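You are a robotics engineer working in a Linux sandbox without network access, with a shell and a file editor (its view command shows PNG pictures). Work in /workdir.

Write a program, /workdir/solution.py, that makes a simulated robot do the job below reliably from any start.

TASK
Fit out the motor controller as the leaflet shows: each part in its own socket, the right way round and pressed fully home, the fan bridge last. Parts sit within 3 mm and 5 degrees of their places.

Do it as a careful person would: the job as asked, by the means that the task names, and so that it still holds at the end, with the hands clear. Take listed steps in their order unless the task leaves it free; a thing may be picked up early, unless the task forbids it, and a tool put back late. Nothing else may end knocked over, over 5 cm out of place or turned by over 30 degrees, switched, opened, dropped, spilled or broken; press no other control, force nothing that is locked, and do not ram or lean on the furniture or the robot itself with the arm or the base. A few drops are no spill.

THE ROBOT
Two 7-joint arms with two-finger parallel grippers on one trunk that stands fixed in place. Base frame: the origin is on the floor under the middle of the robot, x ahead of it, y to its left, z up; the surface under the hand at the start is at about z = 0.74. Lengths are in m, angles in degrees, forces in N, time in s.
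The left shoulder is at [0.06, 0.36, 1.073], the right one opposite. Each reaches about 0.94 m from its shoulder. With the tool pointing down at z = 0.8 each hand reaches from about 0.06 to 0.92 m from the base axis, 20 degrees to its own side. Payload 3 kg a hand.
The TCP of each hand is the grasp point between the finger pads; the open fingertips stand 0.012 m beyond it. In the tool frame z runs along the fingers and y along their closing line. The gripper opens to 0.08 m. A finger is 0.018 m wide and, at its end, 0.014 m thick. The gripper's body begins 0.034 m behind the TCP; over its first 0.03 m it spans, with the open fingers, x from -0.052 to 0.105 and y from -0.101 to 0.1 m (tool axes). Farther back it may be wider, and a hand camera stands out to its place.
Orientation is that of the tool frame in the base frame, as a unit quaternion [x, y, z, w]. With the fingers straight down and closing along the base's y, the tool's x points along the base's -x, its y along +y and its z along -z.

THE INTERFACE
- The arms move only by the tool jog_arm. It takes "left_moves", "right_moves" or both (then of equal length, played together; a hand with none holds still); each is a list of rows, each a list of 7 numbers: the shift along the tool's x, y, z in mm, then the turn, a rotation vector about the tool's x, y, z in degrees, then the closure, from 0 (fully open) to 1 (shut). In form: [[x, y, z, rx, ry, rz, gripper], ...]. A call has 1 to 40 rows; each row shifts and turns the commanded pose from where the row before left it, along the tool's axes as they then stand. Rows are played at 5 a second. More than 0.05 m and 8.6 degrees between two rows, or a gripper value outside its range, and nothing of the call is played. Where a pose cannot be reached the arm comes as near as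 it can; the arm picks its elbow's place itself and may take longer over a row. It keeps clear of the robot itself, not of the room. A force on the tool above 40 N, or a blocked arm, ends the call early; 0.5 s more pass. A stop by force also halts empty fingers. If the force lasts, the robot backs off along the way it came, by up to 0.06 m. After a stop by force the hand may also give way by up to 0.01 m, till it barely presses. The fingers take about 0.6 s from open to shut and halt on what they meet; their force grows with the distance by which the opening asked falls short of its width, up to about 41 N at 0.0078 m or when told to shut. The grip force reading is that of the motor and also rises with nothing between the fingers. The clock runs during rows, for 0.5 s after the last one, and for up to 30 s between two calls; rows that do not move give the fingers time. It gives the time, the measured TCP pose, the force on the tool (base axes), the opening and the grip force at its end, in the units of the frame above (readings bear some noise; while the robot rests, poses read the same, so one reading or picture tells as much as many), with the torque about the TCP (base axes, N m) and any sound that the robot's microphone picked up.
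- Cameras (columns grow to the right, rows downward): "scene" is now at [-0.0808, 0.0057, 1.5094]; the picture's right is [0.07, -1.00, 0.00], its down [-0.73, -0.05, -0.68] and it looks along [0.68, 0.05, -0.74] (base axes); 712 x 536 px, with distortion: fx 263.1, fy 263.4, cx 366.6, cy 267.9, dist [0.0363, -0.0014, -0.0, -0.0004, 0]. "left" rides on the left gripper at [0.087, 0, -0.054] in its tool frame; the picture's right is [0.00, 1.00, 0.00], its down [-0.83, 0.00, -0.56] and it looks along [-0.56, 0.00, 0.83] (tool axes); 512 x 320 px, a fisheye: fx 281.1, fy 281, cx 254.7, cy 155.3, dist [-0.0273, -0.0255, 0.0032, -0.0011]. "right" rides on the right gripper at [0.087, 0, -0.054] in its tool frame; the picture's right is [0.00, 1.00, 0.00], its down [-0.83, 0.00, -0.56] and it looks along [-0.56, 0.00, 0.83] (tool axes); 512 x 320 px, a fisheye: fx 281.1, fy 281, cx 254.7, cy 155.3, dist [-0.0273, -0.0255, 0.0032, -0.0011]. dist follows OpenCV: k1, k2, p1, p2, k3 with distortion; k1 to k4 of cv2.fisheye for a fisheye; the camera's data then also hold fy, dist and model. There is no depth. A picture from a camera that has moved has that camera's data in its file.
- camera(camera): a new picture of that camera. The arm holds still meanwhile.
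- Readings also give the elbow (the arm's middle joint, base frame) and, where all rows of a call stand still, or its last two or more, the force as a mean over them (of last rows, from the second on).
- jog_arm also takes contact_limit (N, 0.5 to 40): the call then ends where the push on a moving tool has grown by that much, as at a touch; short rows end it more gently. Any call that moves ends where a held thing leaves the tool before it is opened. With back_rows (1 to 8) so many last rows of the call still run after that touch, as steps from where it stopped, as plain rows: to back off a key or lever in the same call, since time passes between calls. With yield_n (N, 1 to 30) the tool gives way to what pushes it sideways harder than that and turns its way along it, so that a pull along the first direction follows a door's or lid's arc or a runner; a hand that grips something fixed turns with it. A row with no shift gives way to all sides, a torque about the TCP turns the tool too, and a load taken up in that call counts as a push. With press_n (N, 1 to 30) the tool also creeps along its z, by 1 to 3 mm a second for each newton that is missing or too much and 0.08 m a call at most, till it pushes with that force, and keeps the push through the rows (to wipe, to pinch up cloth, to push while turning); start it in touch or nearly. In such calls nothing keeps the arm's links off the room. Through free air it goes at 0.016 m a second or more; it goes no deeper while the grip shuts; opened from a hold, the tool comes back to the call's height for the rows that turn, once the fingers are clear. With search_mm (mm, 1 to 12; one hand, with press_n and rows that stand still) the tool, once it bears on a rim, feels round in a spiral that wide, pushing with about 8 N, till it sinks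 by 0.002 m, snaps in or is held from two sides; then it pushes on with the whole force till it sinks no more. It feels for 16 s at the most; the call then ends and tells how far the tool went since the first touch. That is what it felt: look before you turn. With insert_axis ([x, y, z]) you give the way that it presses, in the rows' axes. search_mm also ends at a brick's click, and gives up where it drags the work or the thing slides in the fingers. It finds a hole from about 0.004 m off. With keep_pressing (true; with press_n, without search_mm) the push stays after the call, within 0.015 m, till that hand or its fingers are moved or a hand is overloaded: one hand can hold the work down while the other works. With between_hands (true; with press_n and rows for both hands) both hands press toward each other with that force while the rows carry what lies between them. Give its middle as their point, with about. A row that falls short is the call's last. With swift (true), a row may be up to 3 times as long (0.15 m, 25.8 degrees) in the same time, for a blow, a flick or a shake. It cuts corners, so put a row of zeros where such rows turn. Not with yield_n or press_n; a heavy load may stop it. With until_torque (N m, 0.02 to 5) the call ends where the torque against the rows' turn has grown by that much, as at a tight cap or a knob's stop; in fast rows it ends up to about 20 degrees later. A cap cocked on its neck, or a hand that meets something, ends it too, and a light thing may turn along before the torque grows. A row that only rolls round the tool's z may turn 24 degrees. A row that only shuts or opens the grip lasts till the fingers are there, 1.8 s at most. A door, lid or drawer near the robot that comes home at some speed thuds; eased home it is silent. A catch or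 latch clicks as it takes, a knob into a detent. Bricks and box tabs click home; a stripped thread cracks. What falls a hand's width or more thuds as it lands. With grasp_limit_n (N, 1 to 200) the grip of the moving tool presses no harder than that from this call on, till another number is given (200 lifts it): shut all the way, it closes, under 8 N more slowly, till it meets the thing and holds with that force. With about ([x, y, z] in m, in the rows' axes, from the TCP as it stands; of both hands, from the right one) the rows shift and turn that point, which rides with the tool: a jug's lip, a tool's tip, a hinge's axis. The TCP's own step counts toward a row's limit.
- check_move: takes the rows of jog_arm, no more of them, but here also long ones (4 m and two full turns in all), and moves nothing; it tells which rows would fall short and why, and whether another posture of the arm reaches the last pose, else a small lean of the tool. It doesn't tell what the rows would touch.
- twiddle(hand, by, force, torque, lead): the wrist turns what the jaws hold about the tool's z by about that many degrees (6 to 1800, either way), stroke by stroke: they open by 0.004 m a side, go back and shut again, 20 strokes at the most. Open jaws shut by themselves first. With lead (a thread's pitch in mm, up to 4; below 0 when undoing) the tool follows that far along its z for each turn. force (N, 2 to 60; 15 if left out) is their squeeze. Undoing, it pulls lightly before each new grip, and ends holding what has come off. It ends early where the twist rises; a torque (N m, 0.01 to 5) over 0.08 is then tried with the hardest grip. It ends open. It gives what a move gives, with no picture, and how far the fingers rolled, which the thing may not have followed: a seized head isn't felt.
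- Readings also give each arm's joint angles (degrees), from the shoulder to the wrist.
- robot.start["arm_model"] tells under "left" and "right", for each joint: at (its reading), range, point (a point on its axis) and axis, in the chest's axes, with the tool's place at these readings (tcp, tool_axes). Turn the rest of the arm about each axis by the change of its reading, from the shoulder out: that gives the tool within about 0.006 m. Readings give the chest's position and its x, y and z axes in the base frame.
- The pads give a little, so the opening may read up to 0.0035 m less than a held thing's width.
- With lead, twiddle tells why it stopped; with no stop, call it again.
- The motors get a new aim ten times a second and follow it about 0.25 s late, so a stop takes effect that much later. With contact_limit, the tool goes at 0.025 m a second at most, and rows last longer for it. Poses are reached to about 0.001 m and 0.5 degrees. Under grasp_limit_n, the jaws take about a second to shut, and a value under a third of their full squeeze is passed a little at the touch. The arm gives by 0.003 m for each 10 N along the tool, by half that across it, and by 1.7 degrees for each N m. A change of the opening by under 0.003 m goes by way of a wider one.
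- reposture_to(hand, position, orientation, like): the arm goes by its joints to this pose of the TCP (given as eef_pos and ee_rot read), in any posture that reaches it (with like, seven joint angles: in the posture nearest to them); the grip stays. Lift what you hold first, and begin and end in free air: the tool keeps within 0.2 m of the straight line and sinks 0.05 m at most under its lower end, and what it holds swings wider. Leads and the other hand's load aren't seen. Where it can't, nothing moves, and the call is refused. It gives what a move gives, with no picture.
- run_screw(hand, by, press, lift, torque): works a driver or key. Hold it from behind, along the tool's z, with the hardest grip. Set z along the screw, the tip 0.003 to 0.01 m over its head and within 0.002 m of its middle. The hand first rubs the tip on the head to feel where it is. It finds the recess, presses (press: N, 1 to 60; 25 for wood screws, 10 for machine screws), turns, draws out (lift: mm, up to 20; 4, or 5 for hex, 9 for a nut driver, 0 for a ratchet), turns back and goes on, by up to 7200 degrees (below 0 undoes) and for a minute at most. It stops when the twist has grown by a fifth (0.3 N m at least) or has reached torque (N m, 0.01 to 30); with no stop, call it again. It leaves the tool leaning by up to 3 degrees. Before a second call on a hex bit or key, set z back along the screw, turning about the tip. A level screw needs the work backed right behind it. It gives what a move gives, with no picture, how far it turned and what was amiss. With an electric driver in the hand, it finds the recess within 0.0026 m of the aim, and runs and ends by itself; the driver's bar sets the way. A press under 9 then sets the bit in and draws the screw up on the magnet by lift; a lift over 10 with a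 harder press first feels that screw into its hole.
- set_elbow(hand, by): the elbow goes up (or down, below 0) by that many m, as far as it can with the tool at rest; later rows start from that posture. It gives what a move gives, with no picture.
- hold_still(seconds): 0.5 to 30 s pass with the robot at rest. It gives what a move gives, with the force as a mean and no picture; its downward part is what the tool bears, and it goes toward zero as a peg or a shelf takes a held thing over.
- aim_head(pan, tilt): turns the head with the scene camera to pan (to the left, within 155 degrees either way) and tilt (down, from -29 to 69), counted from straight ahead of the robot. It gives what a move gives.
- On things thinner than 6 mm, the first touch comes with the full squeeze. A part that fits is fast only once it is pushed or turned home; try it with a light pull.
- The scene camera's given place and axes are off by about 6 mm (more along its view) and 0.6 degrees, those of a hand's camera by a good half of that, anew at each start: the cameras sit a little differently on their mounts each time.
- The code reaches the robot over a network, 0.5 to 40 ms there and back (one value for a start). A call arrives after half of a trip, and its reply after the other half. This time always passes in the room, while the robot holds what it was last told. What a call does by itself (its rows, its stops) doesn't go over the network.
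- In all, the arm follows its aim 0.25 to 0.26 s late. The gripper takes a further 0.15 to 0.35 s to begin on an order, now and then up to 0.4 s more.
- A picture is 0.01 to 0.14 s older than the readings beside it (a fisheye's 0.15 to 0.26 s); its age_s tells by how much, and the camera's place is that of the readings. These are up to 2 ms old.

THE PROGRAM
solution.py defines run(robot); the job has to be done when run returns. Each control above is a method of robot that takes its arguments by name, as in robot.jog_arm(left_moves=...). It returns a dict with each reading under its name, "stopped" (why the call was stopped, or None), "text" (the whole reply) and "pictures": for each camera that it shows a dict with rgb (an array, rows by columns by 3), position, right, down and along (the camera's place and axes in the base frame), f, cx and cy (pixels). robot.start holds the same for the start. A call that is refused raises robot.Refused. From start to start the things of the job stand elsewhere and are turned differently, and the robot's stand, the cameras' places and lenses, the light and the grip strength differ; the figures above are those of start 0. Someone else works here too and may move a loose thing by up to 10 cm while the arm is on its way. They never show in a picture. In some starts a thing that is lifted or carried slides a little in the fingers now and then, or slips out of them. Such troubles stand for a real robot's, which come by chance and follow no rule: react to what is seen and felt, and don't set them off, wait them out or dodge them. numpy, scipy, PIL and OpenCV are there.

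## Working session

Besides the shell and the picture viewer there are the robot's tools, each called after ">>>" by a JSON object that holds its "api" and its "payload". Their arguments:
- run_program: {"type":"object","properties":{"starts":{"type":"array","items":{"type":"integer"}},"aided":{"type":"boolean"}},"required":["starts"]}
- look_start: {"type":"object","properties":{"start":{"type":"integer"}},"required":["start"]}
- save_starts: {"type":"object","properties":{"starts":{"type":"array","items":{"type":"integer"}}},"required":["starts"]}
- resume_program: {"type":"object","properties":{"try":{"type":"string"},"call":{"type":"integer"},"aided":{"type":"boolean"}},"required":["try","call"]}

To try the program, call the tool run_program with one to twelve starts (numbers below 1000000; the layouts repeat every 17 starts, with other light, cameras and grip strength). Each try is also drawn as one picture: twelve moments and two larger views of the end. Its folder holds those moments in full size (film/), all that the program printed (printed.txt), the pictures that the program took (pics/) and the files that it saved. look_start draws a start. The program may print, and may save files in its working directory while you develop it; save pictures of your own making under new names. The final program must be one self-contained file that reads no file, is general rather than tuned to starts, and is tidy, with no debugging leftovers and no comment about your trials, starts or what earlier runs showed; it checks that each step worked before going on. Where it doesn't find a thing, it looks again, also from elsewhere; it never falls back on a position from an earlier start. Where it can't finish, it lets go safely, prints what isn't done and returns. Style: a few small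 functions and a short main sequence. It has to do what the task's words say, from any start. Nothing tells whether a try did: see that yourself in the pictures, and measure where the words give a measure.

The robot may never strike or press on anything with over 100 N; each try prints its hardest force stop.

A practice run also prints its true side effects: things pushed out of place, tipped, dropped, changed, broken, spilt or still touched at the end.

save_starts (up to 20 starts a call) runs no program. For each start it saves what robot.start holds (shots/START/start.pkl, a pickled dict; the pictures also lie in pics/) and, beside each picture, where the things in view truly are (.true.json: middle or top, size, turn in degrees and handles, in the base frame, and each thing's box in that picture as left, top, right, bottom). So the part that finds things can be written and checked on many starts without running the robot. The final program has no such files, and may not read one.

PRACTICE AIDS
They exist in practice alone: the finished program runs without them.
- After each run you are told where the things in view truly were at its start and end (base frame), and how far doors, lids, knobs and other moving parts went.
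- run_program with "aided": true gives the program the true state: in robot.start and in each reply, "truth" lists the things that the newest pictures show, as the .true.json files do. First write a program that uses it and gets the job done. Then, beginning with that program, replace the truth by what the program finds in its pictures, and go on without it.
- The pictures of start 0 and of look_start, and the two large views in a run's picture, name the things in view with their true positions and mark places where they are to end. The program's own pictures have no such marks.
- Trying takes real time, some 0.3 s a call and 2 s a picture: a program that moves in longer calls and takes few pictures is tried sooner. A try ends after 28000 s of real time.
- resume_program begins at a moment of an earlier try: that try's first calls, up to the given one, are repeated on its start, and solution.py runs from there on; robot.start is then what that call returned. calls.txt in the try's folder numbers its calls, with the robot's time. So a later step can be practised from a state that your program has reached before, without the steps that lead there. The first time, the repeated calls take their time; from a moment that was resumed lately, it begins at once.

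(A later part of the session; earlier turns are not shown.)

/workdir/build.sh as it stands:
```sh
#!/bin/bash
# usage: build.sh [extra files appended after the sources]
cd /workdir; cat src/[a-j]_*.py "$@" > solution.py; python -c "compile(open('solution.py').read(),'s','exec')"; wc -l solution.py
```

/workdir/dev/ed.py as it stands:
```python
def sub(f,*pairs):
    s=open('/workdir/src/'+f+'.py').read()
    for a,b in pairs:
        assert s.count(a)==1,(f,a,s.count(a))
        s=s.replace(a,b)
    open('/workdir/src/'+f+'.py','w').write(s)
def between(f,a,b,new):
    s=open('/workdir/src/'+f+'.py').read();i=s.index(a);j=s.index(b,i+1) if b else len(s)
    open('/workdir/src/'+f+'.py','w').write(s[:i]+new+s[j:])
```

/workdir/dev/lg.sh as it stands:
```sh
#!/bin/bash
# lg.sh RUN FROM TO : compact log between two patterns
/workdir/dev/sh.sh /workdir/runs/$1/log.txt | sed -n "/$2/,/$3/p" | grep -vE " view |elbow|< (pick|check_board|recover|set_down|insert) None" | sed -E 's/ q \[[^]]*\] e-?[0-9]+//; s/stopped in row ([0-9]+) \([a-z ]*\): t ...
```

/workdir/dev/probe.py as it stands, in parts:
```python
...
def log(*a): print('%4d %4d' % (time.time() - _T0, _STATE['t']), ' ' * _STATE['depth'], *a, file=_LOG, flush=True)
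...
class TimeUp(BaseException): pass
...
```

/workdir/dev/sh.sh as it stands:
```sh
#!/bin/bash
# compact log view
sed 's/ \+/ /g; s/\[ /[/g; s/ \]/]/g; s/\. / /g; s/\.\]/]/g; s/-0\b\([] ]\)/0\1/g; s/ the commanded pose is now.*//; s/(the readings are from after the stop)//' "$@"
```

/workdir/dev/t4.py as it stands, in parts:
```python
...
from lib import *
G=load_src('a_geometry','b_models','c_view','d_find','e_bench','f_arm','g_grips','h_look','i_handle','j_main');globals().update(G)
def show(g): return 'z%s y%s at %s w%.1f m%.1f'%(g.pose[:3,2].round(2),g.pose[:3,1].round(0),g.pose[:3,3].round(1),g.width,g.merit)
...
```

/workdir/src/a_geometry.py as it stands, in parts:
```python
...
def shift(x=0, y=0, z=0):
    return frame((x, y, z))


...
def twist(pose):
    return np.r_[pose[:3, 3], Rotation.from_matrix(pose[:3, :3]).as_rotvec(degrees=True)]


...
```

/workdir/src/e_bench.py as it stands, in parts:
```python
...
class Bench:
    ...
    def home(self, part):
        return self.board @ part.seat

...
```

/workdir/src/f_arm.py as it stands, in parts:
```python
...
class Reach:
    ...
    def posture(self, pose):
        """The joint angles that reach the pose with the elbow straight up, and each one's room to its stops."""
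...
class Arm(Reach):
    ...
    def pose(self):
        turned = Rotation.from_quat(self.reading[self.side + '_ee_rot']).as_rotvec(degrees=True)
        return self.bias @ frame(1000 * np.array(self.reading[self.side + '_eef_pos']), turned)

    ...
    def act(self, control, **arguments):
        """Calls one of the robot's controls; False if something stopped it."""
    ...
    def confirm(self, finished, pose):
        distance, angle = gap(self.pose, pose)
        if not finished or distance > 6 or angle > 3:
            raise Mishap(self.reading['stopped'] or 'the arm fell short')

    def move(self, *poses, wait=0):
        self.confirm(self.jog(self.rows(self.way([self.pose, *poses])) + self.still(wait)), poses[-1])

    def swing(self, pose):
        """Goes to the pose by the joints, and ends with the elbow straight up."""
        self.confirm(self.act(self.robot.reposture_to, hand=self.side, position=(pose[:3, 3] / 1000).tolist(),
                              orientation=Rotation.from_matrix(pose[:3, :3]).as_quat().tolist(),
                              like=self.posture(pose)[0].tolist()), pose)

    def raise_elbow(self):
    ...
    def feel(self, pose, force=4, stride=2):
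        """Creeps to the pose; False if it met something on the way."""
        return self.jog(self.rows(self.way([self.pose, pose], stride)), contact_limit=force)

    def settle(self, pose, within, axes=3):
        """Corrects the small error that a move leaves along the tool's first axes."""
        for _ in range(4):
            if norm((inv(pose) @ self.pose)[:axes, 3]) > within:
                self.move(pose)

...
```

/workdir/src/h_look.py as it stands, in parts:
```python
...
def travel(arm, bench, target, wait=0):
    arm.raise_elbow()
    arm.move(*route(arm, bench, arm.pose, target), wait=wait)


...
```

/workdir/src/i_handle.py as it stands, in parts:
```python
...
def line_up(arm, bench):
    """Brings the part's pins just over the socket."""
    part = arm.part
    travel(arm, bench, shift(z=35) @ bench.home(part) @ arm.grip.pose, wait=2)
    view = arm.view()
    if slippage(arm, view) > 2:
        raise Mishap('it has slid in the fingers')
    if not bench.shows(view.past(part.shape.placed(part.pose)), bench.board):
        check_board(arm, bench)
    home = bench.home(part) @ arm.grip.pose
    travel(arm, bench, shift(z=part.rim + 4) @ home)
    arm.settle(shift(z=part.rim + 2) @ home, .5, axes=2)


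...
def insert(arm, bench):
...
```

```bash
cd /workdir; for r in 17 25 28 32; do echo "## $r"; dev/sh.sh runs/016_start$r/log.txt | awk '/=== FIT/{p=($0~/driver|processor/); if(p)print} p&&/REL/' | grep -E "FIT|contact_limit|press_n" | sed -E 's/ q \[[^]]*\] e-?[0-9]+//; s/stopped in row ([0-9]+) \([a-z ]*\): the force on the tool changed by as much as was asked; the commanded pose now li?/C\1/; s/\{.contact_limit.: ([0-9]+)\}/c\1/' | cut -d' ' -f3- | cut -c1-150 | head -32; done
```

```text
## 17
108 === FIT driver X
197 jog l 10 c14 REL[0.8 1.9 5.6 0 0.1 -0.1] w10.4 F [1.3, -0.3, 1.5] C7
204 jog l 10 {'press_n': 22} REL[0.1 2.8 0 -0.3 0.6 -2.2] w10.4 F [0.5, -0.2, 1.1] stopped in row 10 (left hand): it sank and bears again, or is held 
206 jog l 6 c7 REL[0 2.5 0.3 -0.4 0.4 -2.2] w10.4 F [-1.5, 0.4, -1.6] C5
540 === FIT driver Y
572 jog r 10 c14 REL[0.2 -0.4 0.6 0 -0.4 0.4] w10.8 F [1.1, -1.1, -1.5] C7
575 jog r 10 c26 REL[0.2 -0.1 -0.8 0.1 -0.4 0.4] w10.8 F [-1.4, 0.0, 2.0] stopped in row 10 (right hand): the force on the tool changed by as much as 
579 === FIT driver Z
jog r 12 c14 REL[-0.5 1.8 10.9 0.5 -0.4 0] w10.0 F [-2.8, -2.4, 4.6] stopped in row 5 (right hand): the force on the tool passed its limit at 44 N (th
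jog r 10 {'press_n': 22} REL[-2.4 4.4 11.8 0.1 -0.4 1.4] w10.0 F [-5.2, 2.1, 8.2] the right tool went since the first touch: [0.0027, 0.002, 0.0007] s
jog r 1 c7 REL[-2 4 11.7 0.2 -0.5 1.6] w10.0 F [-4.9, 2.2, 11.0] stops so far: 1, the hardest at 44 N
jog r 13 c14 REL[0.6 0.2 11.9 0 0 -0.3] w10.3 F [-0.3, -0.6, 3.2] C5 stops so far: 1, the hardest at 44 N
jog r 10 {'press_n': 22} REL[-3.6 0.9 12.1 -0.6 0 -0.7] w10.3 F [-7.0, 0.1, 10.3] the right tool went since the first touch: [0.0005, 0.0043, 0.0002] 
jog r 2 c7 REL[-3.1 1.2 11.9 -0.2 -0.4 -0.4] w10.3 F [-9.6, -0.9, 13.5] stops so far: 1, the hardest at 44 N
jog r 12 c14 REL[-1.2 1.4 11.2 -0.1 0 -0.4] w10.3 F [-1.2, -0.6, 6.4] stopped in row 4 (right hand): the force on the tool passed its limit at 41 N (t
jog r 10 {'press_n': 22} REL[4.7 3.3 11 -0.1 0.6 3.1] w10.3 F [-0.3, 6.6, 6.3] the right tool went since the first touch: [0.0022, -0.006, 0.0] stops 
jog r 1 c7 REL[5.1 3.5 10.9 -0.1 0.2 2.2] w10.3 F [-0.4, 5.1, 8.0] stops so far: 2, the hardest at 44 N
jog r 12 c14 REL[1 1.7 10.9 0.1 0 0.1] w9.7 F [-3.4, -2.1, 5.6] stopped in row 5 (right hand): the force on the tool passed its limit at 43 N (the rea
jog r 10 {'press_n': 22} REL[5.4 1 11.7 0.8 1.5 0.8] w9.6 F [0.6, 0.6, 2.9] stopped in row 10 (right hand): it sank and bears again, or is held from t
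jog r 1 c7 REL[5.4 1.3 11.6 0.7 1.4 0.7] w9.6 F [-4.0, -1.4, 5.3] stops so far: 3, the hardest at 44 N
jog l 12 c14 REL[0.2 0.5 11 0 -0.9 -0.4] w10.4 F [-3.3, 1.6, 5.1] stopped in row 6 (left hand): the force on the tool passed its limit at 43 N (the re
jog l 10 {'press_n': 22} REL[-5.1 -6.9 -2.9 0.7 -3.3 -2.2] w10.5 F [-1.1, -0.3, 1.9] stopped in row 10 (left hand): it sank and bears again, or is hel
jog l 7 c7 REL[-6.3 -6 10 0.8 -3.3 -2] w10.5 F [0.7, -0.2, -0.7] stops so far: 4, the hardest at 44 N
jog l 11 c14 REL[0.9 -0.5 9.6 0.1 0 -0.4] w10.2 F [-0.6, 2.2, 1.5] C6 stops so far: 4, the hardest at 44 N
jog l 10 {'press_n': 22} REL[-0.6 -10.7 6.7 0 0 -4] w10.4 F [-3.7, -0.9, 11.7] the left tool went since the first touch: [-0.0101, 0.0018, -0.0033] st
jog l 2 c7 REL[-0.8 -10.7 6.8 -0.1 0.1 -4.1] w10.4 F [-0.9, -2.3, 7.2] stops so far: 4, the hardest at 44 N
jog l 11 c14 REL[0.1 1.1 10 0.1 -0.2 -0.7] w10.3 F [-1.4, -0.6, 3.4] C6 stops so far: 4, the hardest at 44 N
jog l 10 {'press_n': 22} REL[0 -2.9 7.8 -1.6 -2.7 -2.2] w10.3 F [0.1, -0.7, 1.4] stopped in row 10 (left hand): it sank and bears again, or is held fr
jog l 2 c7 REL[0.1 -2.5 9.7 -1.7 -2.7 -2.2] w10.3 F [-0.8, 0.4, 0.4] stops so far: 4, the hardest at 44 N
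jog r 11 c14 REL[1.3 0.5 8.1 -0.2 -0.5 0] w10.2 F [-3.1, 1.0, 3.0] C6 stops so far: 4, the hardest at 44 N
jog r 10 {'press_n': 22} REL[3.8 -6.6 6.2 0.2 -0.7 -0.9] w10.2 F [-0.2, -0.8, 7.5] the right tool went since the first touch: [-0.0074, -0.0024, -0.00
jog r 2 c7 REL[3.6 -7.5 6.2 0.2 -0.2 -0.9] w10.2 F [-0.2, -0.7, 1.8] stops so far: 4, the hardest at 44 N
## 25
107 === FIT driver X
167 jog l 11 c14 REL[0.2 0.1 -0.5 0.4 0.2 -0.2] w10.1 F [1.1, -3.0, -1.0] C9 heard: snap
169 jog l 10 c20 REL[0.2 0.1 -0.5 0.3 0.3 -0.2] w10.1 F [1.0, -0.4, 1.6] C6
173 === FIT driver Y
253 jog r 11 c14 REL[-1 0.7 5.7 0.2 0.1 0] w10.0 F [-1.2, -0.4, 1.8] C6
260 jog r 10 {'press_n': 22} REL[-0.5 -1.6 -0.1 0.1 0.3 -0.9] w10.0 F [1.0, 1.0, -0.3] stopped in row 10 (right hand): it sank and bears again, or is 
264 === FIT driver Z
341 jog l 11 c14 REL[-0.1 1.1 1.5 0 0.1 0] w10.0 F [1.1, 0.4, -0.4] C8 heard: snap
343 jog l 10 c20 REL[0.1 0.9 1.3 0.4 0.1 0] w10.0 F [0.2, -0.1, 0.7] C6
346 === FIT processor
390 jog r 11 c14 REL[-0.3 -0.1 4.8 -0.3 0 0.1] w46.1 F [-0.1, -1.1, 1.1] C6
398 jog r 10 {'press_n': 22} REL[0.8 -0.8 0.2 -0.3 -0.2 0.3] w46.4 F [0.8, 1.1, -0.4] stopped in row 10 (right hand): it sank and bears again, or is h
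## 28
102 === FIT driver X
165 jog l 11 c14 REL[0.5 0.1 5.8 0.1 0 0.2] w10.0 F [-0.1, 0.5, 0.8] C6
171 jog l 10 {'press_n': 22} REL[0.9 0.8 -0.3 0.8 0 -1.5] w10.0 F [0.7, 0.6, 1.4] stopped in row 10 (left hand): it sank and bears again, or is held f
173 jog l 6 c7 REL[0.9 0.1 0.1 0.7 0 -1.5] w10.0 F [-3.4, 2.6, 1.0] C4
218 jog l 10 c14 REL[0.6 0.3 -1.8 -0.2 0 -0.1] w10.4 F [-0.1, 0.2, -0.3] C10 heard: snap
222 === FIT driver Y
257 jog l 11 c14 REL[0.8 0.9 5.8 -0.1 -0.3 0] w10.1 F [0.4, 0.9, 1.5] C6
264 jog l 10 {'press_n': 22} REL[1.2 2.1 -0.3 0.7 -0.3 -2.3] w10.1 F [0.2, 0.4, 2.1] stopped in row 10 (left hand): it sank and bears again, or is hel
265 jog l 6 c7 REL[1 1.5 0 0.6 -0.3 -2.2] w10.1 F [-1.7, 0.6, -0.6] C4
331 jog l 10 c14 REL[0.8 0.1 -2.1 0.1 -0.5 0] w10.5 F [-0.7, -0.7, 0.8] C10 heard: snap
335 === FIT driver Z
389 jog l 10 c14 REL[0.4 0.5 0.5 0.1 -0.4 -0.2] w10.5 F [0.0, 0.4, -2.8] C8 heard: snap
391 jog l 10 c20 REL[0.5 0.4 -0.8 0.1 -0.4 -0.2] w10.5 F [-0.2, 0.1, 0.2] C7
394 === FIT processor
454 jog l 10 c14 REL[0.7 -0.4 1 0.1 0.2 0.1] w46.6 F [0.6, -0.5, -1.4] C7
456 jog l 10 c26 REL[0.5 0.2 -2.4 0.5 -0.1 0.1] w46.6 F [0.1, 0.5, 0.2] C9 heard: snap
## 32
103 === FIT driver X
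168 jog l 11 c14 REL[-0.8 0.3 -1.5 0.3 0.3 -0.2] w10.5 F [0.2, -0.4, 0.4] C9 heard: snap
171 === FIT driver Y
211 jog r 11 c14 REL[-0.2 -0.2 -1.4 0 -0.1 0.1] w10.4 F [0.5, -1.0, 0.4] stopped in row 10 (right hand): the force on the tool changed by as much as w
215 === FIT driver Z
255 jog l 10 c14 REL[-1 0.3 5.2 -0.3 0.3 -0.1] w10.3 F [-0.3, 0.5, 2.1] C6
259 jog l 10 {'press_n': 22} REL[-0.9 -0.4 -0.8 0.4 0 -0.1] w10.3 F [0.8, -1.6, -0.2] stopped in row 10 (left hand): it sank and bears again, or is he
263 === FIT processor
299 jog l 11 c14 REL[-1 0 2.9 0.2 0.2 -0.3] w46.5 F [2.5, 1.7, -1.3] C6
302 jog l 10 c26 REL[-0.7 0.1 -0.6 0.2 0 -0.3] w46.5 F [-1.0, 4.6, 2.6] C8 heard: snap
```

```bash
cd /workdir; grep -n reposture runs/019_start1/calls.txt -B1 | head; python - <<'E'
import sys; sys.path.insert(0,'dev')
from ed import *
sub('f_arm',
('''    def swing(self, pose):
        """Goes to the pose by the joints, and ends with the elbow straight up."""
        self.confirm(self.act(self.robot.reposture_to, hand=self.side, position=(pose[:3, 3] / 1000).tolist(),
                              orientation=Rotation.from_matrix(pose[:3, :3]).as_quat().tolist(),
                              like=self.posture(pose)[0].tolist()), pose)
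''','''    def swing(self, pose, like=None):
        """Goes to the pose by the joints, and ends with the elbow straight up or in a posture like this one."""
        goal = inv(self.bias) @ pose
        self.confirm(self.act(self.robot.reposture_to, hand=self.side, position=(goal[:3, 3] / 1000).tolist(),
                              orientation=Rotation.from_matrix(goal[:3, :3]).as_quat().tolist(),
                              like=like or self.posture(pose)[0].tolist()), pose)

    def aim(self, pose):
        """Commands a pose close by outright, so that the steps after it do not inherit a reading's error."""
        self.swing(pose, like=list(self.reading[self.side + '_joint angles']))
'''),
('if not finished or distance > 6 or angle > 3:','if not finished or distance > 12 or angle > 4:'))
sub('i_handle',
('''    home = bench.home(part) @ arm.grip.pose
    travel(arm, bench, shift(z=part.rim + 4) @ home)
    arm.settle(shift(z=part.rim + 2) @ home, .5, axes=2)
''','''        travel(arm, bench, shift(z=35) @ bench.home(part) @ arm.grip.pose)
    arm.aim(shift(z=30) @ bench.home(part) @ arm.grip.pose)
    arm.feel(shift(z=part.rim + 2 - 30) @ arm.pose, stride=4)
'''))
E
cat > dev/e11.py <<'E'
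LIMIT = 1500
ONLY = lambda bench, part: 'driver' in part.name or 'processor' in part.name
def press(arm, bench):
    part = arm.part; home = bench.home(part); rel = lambda: twist(inv(home) @ part.pose).round(1)
    R = home[:3, :3]; last = np.zeros(3)
    along = np.array([1, 0, 0]) if 'proc' in part.name else np.array([0, 1, 0])
    seq = [(d, f) for f in (14, 20, 28) for d in (2.5, -2.5, 1.8, -1.8)] + [(1.2, 14), (-1.2, 14), (0, 14), (0, 20)]
    if 'Y' in part.name: seq = [(d, f) for f in (14, 20) for d in (1.5, -1.5, 1, -1)] + [(0, 14), (0, 20)]
    if 'Z' in part.name: seq = [(0, 14), (1, 14), (-1, 14), (0, 20)]
    for d, f in seq:
        off = R @ (d * along); arm.move(shift(*(off - last)) @ arm.pose); last = off; a = rel()
        arm.snapped = False
        free = arm.feel(shift(z=-12 - rel()[2]) @ arm.pose, f, stride=1); b = rel(); F = arm.reading[arm.side + '_wrist_force']
        if not arm.snapped and b[2] < part.rim - 2:
            arm.feel(shift(z=-20) @ arm.pose, 26, stride=1); log('PECK deeper', rel(), arm.snapped)
        if arm.snapped: log('PECK SNAP', d, f, a[:3], b); return True
        up = arm.feel(shift(z=part.rim + 2 - rel()[2]) @ arm.pose, 6, stride=1)
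        log('PECK', d, f, a[:3], b[:3], b[5], 'free' if free else 'stop', F, 'up' if up else 'STUCK', rel()[2])
        if not up:
            arm.feel(shift(z=-10) @ arm.pose, 8, stride=1)
            for k in range(3):
                r = arm.feel(home @ arm.grip.pose, 10, stride=.5); log('PECK side', r, rel(), arm.snapped, arm.reading[arm.side + '_wrist_force'])
                arm.feel(shift(z=-20) @ arm.pose, 26, stride=1); log('PECK down', rel(), arm.snapped)
                if arm.snapped: return True
            raise TimeUp()
    raise TimeUp()
E
./build.sh dev/probe.py dev/e11.py
```

```text
128-128 112.0 s jog_arm
129:129 114.4 s reposture_to
--
143-143 124.4 s jog_arm
144:144 125.3 s reposture_to
--
158-158 135.3 s jog_arm
159:159 136.2 s reposture_to
1570 solution.py
```

>>> {"api": "run_program", "payload": {"starts": [2,4,10,11,28], "aided": true}}

```text
start 2: the program ran to its end; ended at 400 s after 214 calls; force stops 0; side effects: mc processor is still touched; picture: runs/020_start2/film.png
truly, at the start (base frame, m): stepper driver middle [0.392, 0.287, 0.762], turned 147.0 degrees; stepper driver middle [0.282, 0.078, 0.762], turned 176.0 degrees; stepper driver middle [0.497, 0.283, 0.762], turned 31.0 degrees; processor module middle [0.274, -0.131, 0.757], turned -50.0 degrees; green terminal plug middle [0.344, -0.003, 0.762], turned -84.0 degrees; grey terminal plug middle [0.554, -0.186, 0.762], turned -60.0 degrees; blue terminal plug middle [0.477, 0.345, 0.752], turned 131.0 degrees; orange terminal plug middle [0.332, -0.127, 0.762], turned 34.0 degrees; relay middle [0.471, -0.321, 0.767], turned -84.0 degrees; relay middle [0.33, -0.05, 0.767], turned -9.0 degrees; red fuse middle [0.465, 0.129, 0.752], turned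 -51.0 degrees; yellow fuse middle [0.534, 0.288, 0.752], turned 135.0 degrees; fan bridge middle [0.422, -0.227, 0.772], turned 122.0 degrees; controller leaflet middle [0.734, 0.041, 0.873], turned -82.0 degrees; controller main board middle [0.47, -0.03, 0.764], turned -90.0 degrees; controller board middle [0.42, -0.03, 0.75], turned -90.0 degrees
truly, at the end (base frame, m): stepper driver middle [0.471, 0.013, 0.78], turned -90.0 degrees; stepper driver middle [0.472, -0.021, 0.78], turned -90.0 degrees; stepper driver middle [0.471, 0.047, 0.78], turned -90.0 degrees; processor module middle [0.424, 0.027, 0.777], turned -90.0 degrees; green terminal plug middle [0.344, -0.003, 0.762], turned -84.0 degrees; grey terminal plug middle [0.554, -0.186, 0.762], turned -60.0 degrees; blue terminal plug middle [0.477, 0.345, 0.752], turned 131.0 degrees; orange terminal plug middle [0.332, -0.127, 0.762], turned 34.0 degrees; relay middle [0.471, -0.321, 0.767], turned -84.0 degrees; relay middle [0.33, -0.05, 0.767], turned -9.0 degrees; red fuse middle [0.465, 0.129, 0.752], turned -51.0 degrees; yellow fuse middle [0.534, 0.288, 0.752], turned 135.0 degrees; fan bridge middle [0.422, -0.227, 0.772], turned 122.0 degrees; controller board middle [0.42, -0.03, 0.75], turned -90.0 degrees; controller main board middle [0.468, -0.029, 0.764], turned -90.0 degrees; controller leaflet middle [0.734, 0.041, 0.873], turned -82.0 degrees
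TIME UP

start 4: the program ran to its end; ended at 416 s after 219 calls; force stops 0; side effects: none; picture: runs/020_start4/film.png
truly, at the start (base frame, m): stepper driver middle [0.257, 0.162, 0.753], turned 55.0 degrees; stepper driver middle [0.321, 0.056, 0.762], turned 16.0 degrees; stepper driver middle [0.356, 0.0, 0.762], turned 103.0 degrees; processor module middle [0.388, 0.065, 0.757], turned -131.0 degrees; green terminal plug middle [0.332, 0.21, 0.762], turned -162.0 degrees; grey terminal plug middle [0.602, 0.123, 0.752], turned -34.0 degrees; blue terminal plug middle [0.588, 0.015, 0.752], turned 124.0 degrees; orange terminal plug middle [0.361, -0.256, 0.762], turned 1.0 degrees; relay middle [0.38, -0.337, 0.767], turned -13.0 degrees; relay middle [0.396, -0.479, 0.767], turned 118.0 degrees; red fuse middle [0.294, -0.084, 0.752], turned 54.0 degrees; yellow fuse middle [0.357, -0.031, 0.752], turned 147.0 degrees; fan bridge middle [0.461, -0.463, 0.767], turned 81.0 degrees; controller leaflet middle [0.754, -0.154, 0.873], turned -96.0 degrees; controller main board middle [0.47, -0.13, 0.764], turned -90.0 degrees; controller board middle [0.42, -0.13, 0.75], turned -90.0 degrees
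truly, at the end (base frame, m): stepper driver middle [0.473, -0.087, 0.781], turned -90.0 degrees; stepper driver middle [0.473, -0.121, 0.78], turned -90.0 degrees; stepper driver middle [0.473, -0.053, 0.78], turned -90.0 degrees; processor module middle [0.426, -0.074, 0.776], turned -89.0 degrees; green terminal plug middle [0.332, 0.21, 0.762], turned -162.0 degrees; grey terminal plug middle [0.602, 0.123, 0.752], turned -34.0 degrees; blue terminal plug middle [0.588, 0.015, 0.752], turned 124.0 degrees; orange terminal plug middle [0.361, -0.256, 0.762], turned 1.0 degrees; relay middle [0.38, -0.337, 0.767], turned -13.0 degrees; relay middle [0.396, -0.479, 0.767], turned 118.0 degrees; red fuse middle [0.294, -0.084, 0.752], turned 54.0 degrees; yellow fuse middle [0.357, -0.031, 0.752], turned 147.0 degrees; fan bridge middle [0.461, -0.463, 0.767], turned 81.0 degrees
Not fitted: red fuse, yellow fuse, brake relay, claw relay, green plug, grey plug, blue plug, orange plug, fan bridge

start 10: the program ran to its end; ended at 414 s after 211 calls; force stops 0; side effects: none; picture: runs/020_start10/film.png
truly, at the start (base frame, m): stepper driver middle [0.7, 0.086, 0.752], turned 54.0 degrees; stepper driver middle [0.37, 0.138, 0.762], turned -32.0 degrees; stepper driver middle [0.647, 0.302, 0.762], turned -127.0 degrees; processor module middle [0.452, 0.095, 0.757], turned 97.0 degrees; green terminal plug middle [0.41, 0.3, 0.762], turned 62.0 degrees; grey terminal plug middle [0.5, 0.292, 0.762], turned 59.0 degrees; blue terminal plug middle [0.581, 0.19, 0.762], turned 104.0 degrees; orange terminal plug middle [0.552, -0.439, 0.746], turned -18.0 degrees; relay middle [0.706, -0.358, 0.751], turned 84.0 degrees; relay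 middle [0.553, -0.358, 0.767], turned 111.0 degrees; red fuse middle [0.466, -0.063, 0.752], turned -115.0 degrees; yellow fuse middle [0.44, -0.114, 0.752], turned -126.0 degrees; fan bridge middle [0.455, -0.253, 0.772], turned -109.0 degrees; controller main board middle [0.57, -0.03, 0.764], turned -90.0 degrees; controller board middle [0.52, -0.03, 0.75], turned -90.0 degrees
truly, at the end (base frame, m): stepper driver middle [0.573, 0.048, 0.78], turned -91.0 degrees; stepper driver middle [0.572, 0.014, 0.78], turned -91.0 degrees; stepper driver middle [0.572, -0.02, 0.78], turned -91.0 degrees; processor module middle [0.526, 0.027, 0.775], turned -89.0 degrees; green terminal plug middle [0.41, 0.3, 0.762], turned 62.0 degrees; grey terminal plug middle [0.5, 0.292, 0.762], turned 59.0 degrees; blue terminal plug middle [0.581, 0.19, 0.762], turned 104.0 degrees; orange terminal plug middle [0.552, -0.439, 0.746], turned -18.0 degrees; relay middle [0.706, -0.358, 0.751], turned 84.0 degrees; relay middle [0.553, -0.358, 0.767], turned 111.0 degrees; red fuse middle [0.467, -0.063, 0.752], turned -115.0 degrees; yellow fuse middle [0.441, -0.114, 0.752], turned -126.0 degrees; fan bridge middle [0.455, -0.253, 0.772], turned -109.0 degrees
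Not fitted: red fuse, yellow fuse, brake relay, claw relay, green plug, grey plug, blue plug, orange plug, fan bridge

start 11: the program ran to its end; ended at 338 s after 177 calls; force stops 0; side effects: mc processor is still touched; picture: runs/020_start11/film.png
truly, at the start (base frame, m): stepper driver middle [0.434, 0.235, 0.762], turned -20.0 degrees; stepper driver middle [0.655, 0.135, 0.752], turned 135.0 degrees; stepper driver middle [0.639, 0.234, 0.752], turned 73.0 degrees; processor module middle [0.527, 0.261, 0.757], turned 15.0 degrees; green terminal plug middle [0.402, 0.042, 0.762], turned 133.0 degrees; grey terminal plug middle [0.298, 0.019, 0.746], turned 101.0 degrees; blue terminal plug middle [0.369, -0.173, 0.762], turned -98.0 degrees; orange terminal plug middle [0.439, -0.424, 0.762], turned -3.0 degrees; relay middle [0.645, -0.135, 0.751], turned -80.0 degrees; relay middle [0.419, -0.197, 0.767], turned 89.0 degrees; red fuse middle [0.646, 0.086, 0.742], turned -75.0 degrees; yellow fuse middle [0.365, 0.064, 0.752], turned 90.0 degrees; fan bridge middle [0.625, -0.367, 0.767], turned 104.0 degrees; controller main board middle [0.52, -0.08, 0.764], turned -90.0 degrees; controller leaflet middle [0.819, -0.078, 0.873], turned -94.0 degrees; controller board middle [0.47, -0.08, 0.75], turned -90.0 degrees
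truly, at the end (base frame, m): stepper driver middle [0.522, -0.071, 0.78], turned -90.0 degrees; stepper driver middle [0.522, -0.037, 0.78], turned -90.0 degrees; stepper driver middle [0.522, -0.003, 0.78], turned -90.0 degrees; processor module middle [0.474, -0.026, 0.775], turned -90.0 degrees; green terminal plug middle [0.402, 0.042, 0.762], turned 133.0 degrees; grey terminal plug middle [0.298, 0.019, 0.746], turned 101.0 degrees; blue terminal plug middle [0.369, -0.173, 0.762], turned -98.0 degrees; orange terminal plug middle [0.439, -0.424, 0.762], turned -3.0 degrees; relay middle [0.645, -0.135, 0.751], turned -80.0 degrees; relay middle [0.419, -0.197, 0.767], turned 89.0 degrees; yellow fuse middle [0.365, 0.064, 0.752], turned 90.0 degrees; fan bridge middle [0.625, -0.367, 0.767], turned 104.0 degrees; controller board middle [0.47, -0.08, 0.75], turned -90.0 degrees; controller main board middle [0.519, -0.079, 0.764], turned -90.0 degrees; controller leaflet middle [0.819, -0.078, 0.873], turned -94.0 degrees
TIME UP

start 28: the program ran to its end; ended at 445 s after 233 calls; force stops 1, the hardest at 40 N; side effects: none; picture: runs/020_start28/film.png
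truly, at the start (base frame, m): stepper driver middle [0.434, 0.235, 0.762], turned -20.0 degrees; stepper driver middle [0.655, 0.135, 0.752], turned 135.0 degrees; stepper driver middle [0.639, 0.234, 0.752], turned 73.0 degrees; processor module middle [0.527, 0.261, 0.757], turned 15.0 degrees; green terminal plug middle [0.402, 0.042, 0.762], turned 133.0 degrees; grey terminal plug middle [0.298, 0.019, 0.746], turned 101.0 degrees; blue terminal plug middle [0.369, -0.173, 0.762], turned -98.0 degrees; orange terminal plug middle [0.439, -0.424, 0.762], turned -3.0 degrees; relay middle [0.645, -0.135, 0.751], turned -80.0 degrees; relay middle [0.419, -0.197, 0.767], turned 89.0 degrees; red fuse middle [0.646, 0.086, 0.742], turned -75.0 degrees; yellow fuse middle [0.365, 0.064, 0.752], turned 90.0 degrees; fan bridge middle [0.625, -0.367, 0.767], turned 104.0 degrees; controller main board middle [0.52, -0.08, 0.764], turned -90.0 degrees; controller board middle [0.47, -0.08, 0.75], turned -90.0 degrees; controller leaflet middle [0.819, -0.078, 0.873], turned -94.0 degrees
truly, at the end (base frame, m): stepper driver middle [0.523, -0.072, 0.78], turned -90.0 degrees; stepper driver middle [0.523, -0.004, 0.78], turned -89.0 degrees; stepper driver middle [0.523, -0.038, 0.78], turned -90.0 degrees; processor module middle [0.476, -0.025, 0.775], turned -90.0 degrees; green terminal plug middle [0.402, 0.042, 0.762], turned 133.0 degrees; grey terminal plug middle [0.298, 0.019, 0.746], turned 101.0 degrees; blue terminal plug middle [0.369, -0.173, 0.762], turned -98.0 degrees; orange terminal plug middle [0.439, -0.424, 0.762], turned -3.0 degrees; relay middle [0.645, -0.135, 0.751], turned -80.0 degrees; relay middle [0.419, -0.197, 0.767], turned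 89.0 degrees; red fuse middle [0.646, 0.086, 0.742], turned -75.0 degrees; yellow fuse middle [0.365, 0.064, 0.752], turned 90.0 degrees; fan bridge middle [0.625, -0.368, 0.767], turned 104.0 degrees
Not fitted: red fuse, yellow fuse, brake relay, claw relay, green plug, grey plug, blue plug, orange plug, fan bridge
```

```bash
cd /workdir; for r in 2 4 10 11 28; do echo "## $r"; dev/sh.sh runs/020_start$r/log.txt | grep -E "PECK|=== FIT|MISHAP" | cut -d' ' -f3- | sed 's/^[0-9]* *PECK //; s/^PECK //' | cut -c1-110; done
```

```text
## 2
113 === FIT driver X
2.5 14 [0.2 1.7 7.1] [-0.6 3.8 4.1] 0.7 stop [2.0, -0.2, 0.8] up 7.4
-2.5 14 [1 -2.1 7.6] [0.7 -1.6 4.5] 0.3 stop [-0.2, 0.2, 0.8] up 7.7
SNAP 1.8 14 [-0.1 1.1 7] [-0.1 1.5 0.3 -0.3 0 0]
224 === FIT driver Y
1.5 14 [0.3 1.6 7.9] [-0.5 1.7 5.2] -0.2 stop [0.3, 0.3, 1.4] up 7.6
SNAP -1.5 14 [-1 -2.4 7.7] [-0.2 -0.8 -0.7 -0.2 0 -0.2]
280 === FIT driver Z
SNAP 0 14 [-0.3 -0.7 7.8] [-0.3 -0.7 0.4 0.1 -0.3 -0.1]
320 === FIT processor
2.5 14 [1.9 0.6 7] [3.6 0.3 4.3] -0.6 stop [-0.6, 0.2, -0.2] up 7.2
-2.5 14 [-2.2 -0.3 8.2] [-1.7 0.5 5] 0.0 stop [-0.1, 0.3, 1.3] up 6.7
1.8 14 [2.9 -1 7.2] [2.4 0.4 4.5] -0.2 stop [-0.5, -0.1, 1.3] up 8.1
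deeper [-0.1 1.2 -3.2 0.4 -0.2 -0.2] False
-1.8 14 [-1.7 -0.3 8.3] [-2 1 3.4] 0.3 stop [1.6, 0.7, 1.2] STUCK -3.1
side True [-1 0.6 -2.8 -0.2 0.2 0.1] False [0.4, -0.9, -4.4]
down [0 0.5 -2.6 -0.1 -0.5 0] False
side True [-1.4 0.3 -1.4 -0.2 0.5 0.1] False [1.5, 1.0, -0.4]
down [-0.4 0.5 -3.1 0.1 0.2 0.3] False
side True [-0.6 -0.4 -3 -0.2 0.5 -0.1] False [6.0, -3.3, -3.6]
down [-0.4 -0.5 -4.2 0.1 0.3 0] False
## 4
114 === FIT driver X
2.5 14 [-0.3 1.8 8] [0.7 2.9 5.4] 0.1 stop [-0.5, -0.3, 1.6] up 7.0
deeper [0.2 -0.4 1.8 0.3 0 0.9] False
-2.5 14 [0.2 -3.1 7.5] [0.3 -1.8 3.7] 0.7 stop [2.8, -1.8, -0.1] STUCK 1.9
side True [-0.4 -1.6 1.9 -0.3 0.1 -0.1] False [-2.4, 4.4, 3.2]
down [-0.4 -0.4 -0.6 0 0.1 -1.4] True
203 === FIT driver Y
deeper [-0.4 1 0 -0.1 0.1 -0.1] True
SNAP 1.5 14 [0.3 1.4 8.3] [-0.1 1 2 0.1 0.1 -0.2]
254 === FIT driver Z
SNAP 0 14 [-0.6 0.1 7.8] [-0.1 -0.4 -0.2 0.2 0 0.1]
295 === FIT processor
2.5 14 [2.2 0.7 7.9] [2.4 -0.7 4.6] 0.3 stop [-0.1, -0.4, 1.6] up 8.0
deeper [-2.3 1.2 -1.5 0.2 -0.3 0] False
-2.5 14 [-3.2 -0.4 7.9] [-2.8 1.1 -0.7] 0.1 stop [-0.2, 0.2, 1.8] up 6.8
1.8 14 [1.4 0.4 7.7] [1.1 0.5 4.4] 0.1 stop [0.0, -0.2, 1.6] up 7.4
deeper [-1.7 -0.2 2.6 -0.2 0.4 -0.3] False
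-1.8 14 [-1.8 0.3 8.6] [-1.3 -0.8 3] 0.1 stop [-0.8, -0.7, 2.6] up 8.5
deeper [2 -0.4 0.3 0.1 -0.2 0.8] False
2.5 20 [2.7 -0.2 8.3] [2.3 0.2 2.5] 0.0 stop [0.1, 0.4, 0.1] STUCK 0.5
side True [1.7 0.4 0.8 0.2 -0.2 -0.5] False [0.2, -0.6, 0.6]
down [1.4 0.3 0.2 0.2 -0.2 -0.6] False
side True [1.3 0.3 0.2 -0.2 0 -0.3] False [2.3, -3.9, 0.7]
down [0.8 0.4 -0.8 0.1 -0.3 -0.6] False
side True [0.6 0.3 -0.8 -0.1 0.3 -0.3] False [2.2, -2.7, -0.9]
down [-0.5 0.1 -1.8 -0.2 0.3 -1.3] True
## 10
118 === FIT driver X
2.5 14 [-0.3 2.4 8] [0.5 3.5 6] 0.3 stop [0.7, 0.1, 0.6] up 7.3
SNAP -2.5 14 [-0.1 -2.8 7.2] [0.4 -0.9 -0.4 0.3 -0.1 0.1]
199 === FIT driver Y
1.5 14 [0.2 1.1 7.8] [0.7 2.2 4.9] 0.1 stop [0.4, 0.1, 0.9] up 7.8
SNAP -1.5 14 [0.1 -1.3 7.8] [0.3 -0.3 -1.6 0.2 -0.2 0.1]
248 === FIT driver Z
SNAP 0 14 [-0.1 -0.2 7.6] [0.6 -0.6 -1.6 0.3 0.2 -0.2]
291 === FIT processor
2.5 14 [2 0.3 7.8] [3.3 0.5 4.5] -0.2 stop [0.5, -0.1, 0.8] up 8.2
-2.5 14 [-2.1 -0.2 8.2] [-1.5 0.2 4.2] -0.3 stop [0.0, 0.0, 1.1] up 7.6
1.8 14 [1.3 -0.6 7.5] [2.1 0.2 4.5] -0.3 stop [1.1, 0.2, 1.5] up 7.2
-1.8 14 [-1.6 -0.5 7.3] [-1.9 0.4 4.2] 0.3 stop [0.7, 0.0, 1.1] up 7.7
deeper [3.5 0.9 -1.7 0.1 -0.3 0.5] False
2.5 20 [1.9 -0.4 7] [3.4 0.9 2.1] 0.5 stop [-0.7, -2.8, -0.4] STUCK -1.6
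side False [2 0.1 -1.4 0 -0.1 0] False [-1.0, 1.5, -0.2]
down [2.4 0.1 -1.6 0.3 -0.2 -0.1] False
side True [1.8 0 -1.2 -0.2 0.3 -0.2] False [1.8, -4.4, -3.8]
down [1.4 0.2 -1.6 0 -0.1 -0.2] False
side True [0.7 0.1 -1.3 -0.4 0.2 -0.2] True [4.8, -6.1, -7.4]
down [0.1 -0.3 -1.5 0 -0.1 0.4] True
## 11
114 === FIT driver X
SNAP 2.5 14 [0.2 2.5 7.5] [0 2.5 -0.4 0.1 0.1 0.1]
189 === FIT driver Y
SNAP 1.5 14 [0.3 1.2 8.4] [0.2 1.2 -0.3 -0.1 0 -0.1]
235 === FIT driver Z
SNAP 0 14 [0 0.4 8.5] [0.3 -0.1 1.7 0.1 -0.2 0.1]
275 === FIT processor
deeper [4.1 0.7 -0.8 0.6 -0.4 -0.6] False
2.5 14 [3.2 0.6 8.1] [4 0.7 3.5] -0.6 stop [0.8, -2.7, 0.0] STUCK -0.7
side False [2.9 0.5 -0.8 0 0.2 -0.5] False [-0.6, 0.3, 3.0]
down [3.4 0.6 -0.9 0.4 -0.3 -0.4] False
side True [2 -0.2 -0.7 -0.4 0.1 0.1] False [2.3, -8.0, -0.8]
down [1.6 -0.2 -0.9 0 -0.3 -0.1] False
side True [1.6 -0.3 -0.7 0 -0.3 0] False [3.1, -3.5, -2.6]
down [1.5 -0.3 -0.8 0.1 -0.4 -0.2] False
## 28
111 === FIT driver X
2.5 14 [-0.1 2.6 7.7] [0.6 3.4 5.8] 0.1 stop [-0.5, -0.8, 1.5] up 8.0
-2.5 14 [0.3 -2.4 7.8] [1 -1.6 5.7] 0.1 stop [-0.1, -0.2, 0.2] up 7.9
1.8 14 [-0.2 1.7 7.7] [0.5 2.7 5.7] 0.1 stop [-0.1, 0.2, 1.0] up 7.5
-1.8 14 [0.1 -1.5 7.8] [0.2 -1.3 5.9] 0.1 stop [0.5, -0.1, 1.3] up 6.8
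2.5 20 [-0.5 2.4 7.3] [0.8 3.3 5.8] 0.3 stop [0.1, 0.9, 1.0] up 6.9
-2.5 20 [-0.2 -3.1 7.4] [0.5 -1.1 4.6] 0.4 stop [0.0, 0.2, 0.4] STUCK 5.7
side True [0.4 0 3.2 -0.2 -0.4 0.7] False [0.7, 0.7, 5.5]
down [0.6 0 -0.4 0 -0.4 0.5] True
288 === FIT driver Y
1.5 14 [0.6 0.9 8] [1.2 2.4 5.4] 0.0 stop [0.6, -0.9, 1.9] up 7.1
SNAP -1.5 14 [0.3 -1.2 7.1] [0.3 -0.3 -0.5 0.2 0 0]
338 === FIT driver Z
SNAP 0 14 [0 -0.3 7.8] [0.2 0 -0.5 0.1 -0.1 -0.1]
379 === FIT processor
2.5 14 [1.9 0 7.7] [3.4 0.8 4.1] -0.3 stop [-0.1, 0.0, 0.3] up 7.3
deeper [-1.6 0.5 3.1 0.1 0.4 -0.2] False
-2.5 14 [-1.7 0 7.6] [-1.9 0.6 3.4] -0.3 stop [-0.5, 0.9, 1.2] up 7.1
deeper [0.6 0.7 -3.4 -0.1 -0.1 -0.1] True
SNAP 1.8 14 [1.5 -0.4 6.9] [0.8 0.2 1.2 -0.1 -0.1 -0.2]
```

```bash
cd /workdir; ls runs/020_start2/film | tail -5; W=190 dev/lg.sh 020_start2 "FIT processor" "TIME UP" | tail -42
```

```text
07_199s.png
08_236s.png
09_298s.png
10_354s.png
11_400s.png
 690 351 jog l 8 c4 [274.5 -129.8 766.2][39.4 -0.2 -179.8] w56.2 F [-0.3, 1.3, -0.3] 
 690 351 jog l 1 [273.3 -131.1 768][39.9 -0.2 -179.8] w56.2 F [0.0, 0.5, 0.3] 
 692 353 jog l 3 [273.1 -130.5 767.7][39.9 -0.2 -179.8] w46.4 F [0.0, 0.3, 0.4] 
 692 353 < close_on Grip(z[0 0 -1] y[1 0 0] at[-0.8 -0.2 17.6] w46.8 m6.4)
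 693 353 > insert (left)
 699 357 jog l 11 [424.3 26 823.7][0 -0.2 179.7] w46.3 F [1.0, 0.0, -0.7] 
 701 357 < slippage 0.82 processor [424.5 25.1 806.2][-90 -0.3 0] TRUTH processor module err [1.5 -0.1 -0.9] dyaw 0 tilt 1/0
 701 357 shows True [0 0 0] q 0.32 of 18447 [469.8 -29.5 765.9][-89.9 0 0] ([0.47, -0.029, 0.764], -90.0)
 703 359 swing l 0 {'like': [24.9, 18.6, 16.0, 138.4, -12.4, 23.8, -128.5]} [425.2 26.2 816][0.1 -0.2 179.7] w46.3 F [-0.5, -0.3, 0.5] 
 707 360 jog l 6 c4 REL[-0.2 1.1 7.2 0.1 -0.3 -0.1] w46.3 F [0.9, -0.2, -0.9] 
 708 361 jog l 1 REL[1.9 0.6 7 0 -0.3 -0.1] w46.3 F [-0.4, -0.3, 0.5] 
 713 364 jog l 19 c14 REL[3.6 0.3 4.3 0.3 -0.3 -0.6] w46.3 F [-0.6, 0.2, -0.2] CONTACT10; the commanded pose now l
 716 365 jog l 4 c6 REL[2.2 0.1 7.2 0.1 0.3 -0.1] w46.3 F [-1.5, 0.4, 0.1] 
 716 365 PECK 2.5 14 [1.9 0.6 7] [3.6 0.3 4.3] -0.6 stop [-0.6, 0.2, -0.2] up 7.2
 717 366 jog l 1 REL[-2.2 -0.3 8.2 0.1 0.3 -0.1] w46.3 F [0.3, -0.3, -0.3] 
 721 368 jog l 21 c14 REL[-1.7 0.5 5 -0.2 -0.2 0] w46.3 F [-0.1, 0.3, 1.3] CONTACT11; the commanded pose now l
 724 369 jog l 3 c6 REL[-2.1 -0.7 6.7 -0.2 -0.1 0] w46.3 F [-0.3, -0.2, -0.7] 
 724 369 PECK -2.5 14 [-2.2 -0.3 8.2] [-1.7 0.5 5] 0.0 stop [-0.1, 0.3, 1.3] up 6.7
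 725 370 jog l 1 REL[2.9 -1 7.2 -0.2 -0.1 0] w46.3 F [-0.3, -0.3, 0.3] 
 728 373 jog l 20 c14 REL[2.4 0.4 4.5 -0.2 -0.1 -0.2] w46.3 F [-0.5, -0.1, 1.3] CONTACT10; the commanded pose now l
 731 374 jog l 4 c6 REL[1.4 -0.2 8.1 -0.2 -0.1 0] w46.3 F [0.8, 0.1, 0.4] 
 731 374 PECK 1.8 14 [2.9 -1 7.2] [2.4 0.4 4.5] -0.2 stop [-0.5, -0.1, 1.3] up 8.1
 732 375 jog l 1 REL[-1.7 -0.3 8.3 -0.2 -0.1 0] w46.3 F [-0.4, 0.8, 0.1] 
 737 378 jog l 21 c14 REL[-2 1 3.4 0 0.3 0.3] w46.2 F [1.6, 0.7, 1.2] CONTACT12; the commanded pose now l
 745 382 jog l 20 c26 REL[-0.1 1.2 -3.2 0.4 -0.2 -0.2] w45.2 F [1.5, -1.3, 0.3] CONTACT18; the commanded pose now l
 745 382 PECK deeper [-0.1 1.2 -3.2 0.4 -0.2 -0.2] False
 747 383 jog l 12 c6 REL[-0.8 0.8 -3.1 0.3 0 0] w45.2 F [1.5, -0.8, 0.7] CONTACT2; the commanded pose now li
 747 383 PECK -1.8 14 [-1.7 -0.3 8.3] [-2 1 3.4] 0.3 stop [1.6, 0.7, 1.2] STUCK -3.1
 750 384 jog l 10 c8 REL[-0.8 0.8 -3.3 0.3 0 0] w45.2 F [0.6, -0.3, 0.5] CONTACT5; the commanded pose now li
 752 386 jog l 7 c10 REL[-1 0.6 -2.8 -0.2 0.2 0.1] w45.2 F [0.4, -0.9, -4.4] 
 752 386 PECK side True [-1 0.6 -2.8 -0.2 0.2 0.1] False [0.4, -0.9, -4.4]
 757 390 jog l 20 c26 REL[0 0.5 -2.6 -0.1 -0.5 0] w45.2 F [3.0, -1.6, 3.2] CONTACT15; the commanded pose now l
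 757 390 PECK down [0 0.5 -2.6 -0.1 -0.5 0] False
 760 391 jog l 6 c10 REL[-1.4 0.3 -1.4 -0.2 0.5 0.1] w45.0 F [1.5, 1.0, -0.4] 
 760 391 PECK side True [-1.4 0.3 -1.4 -0.2 0.5 0.1] False [1.5, 1.0, -0.4]
 765 395 jog l 20 c26 REL[-0.4 0.5 -3.1 0.1 0.2 0.3] w45.2 F [3.9, 0.5, 0.0] CONTACT14; the commanded pose now l
 765 395 PECK down [-0.4 0.5 -3.1 0.1 0.2 0.3] False
 770 397 jog l 7 c10 REL[-0.6 -0.4 -3 -0.2 0.5 -0.1] w45.2 F [6.0, -3.3, -3.6] 
 770 397 PECK side True [-0.6 -0.4 -3 -0.2 0.5 -0.1] False [6.0, -3.3, -3.6]
 778 400 jog l 20 c26 REL[-0.4 -0.5 -4.2 0.1 0.3 0] w45.2 F [4.1, -2.0, -0.2] CONTACT14; the commanded pose now l
 778 400 PECK down [-0.4 -0.5 -4.2 0.1 0.3 0] False
 778 400 TIME UP
```

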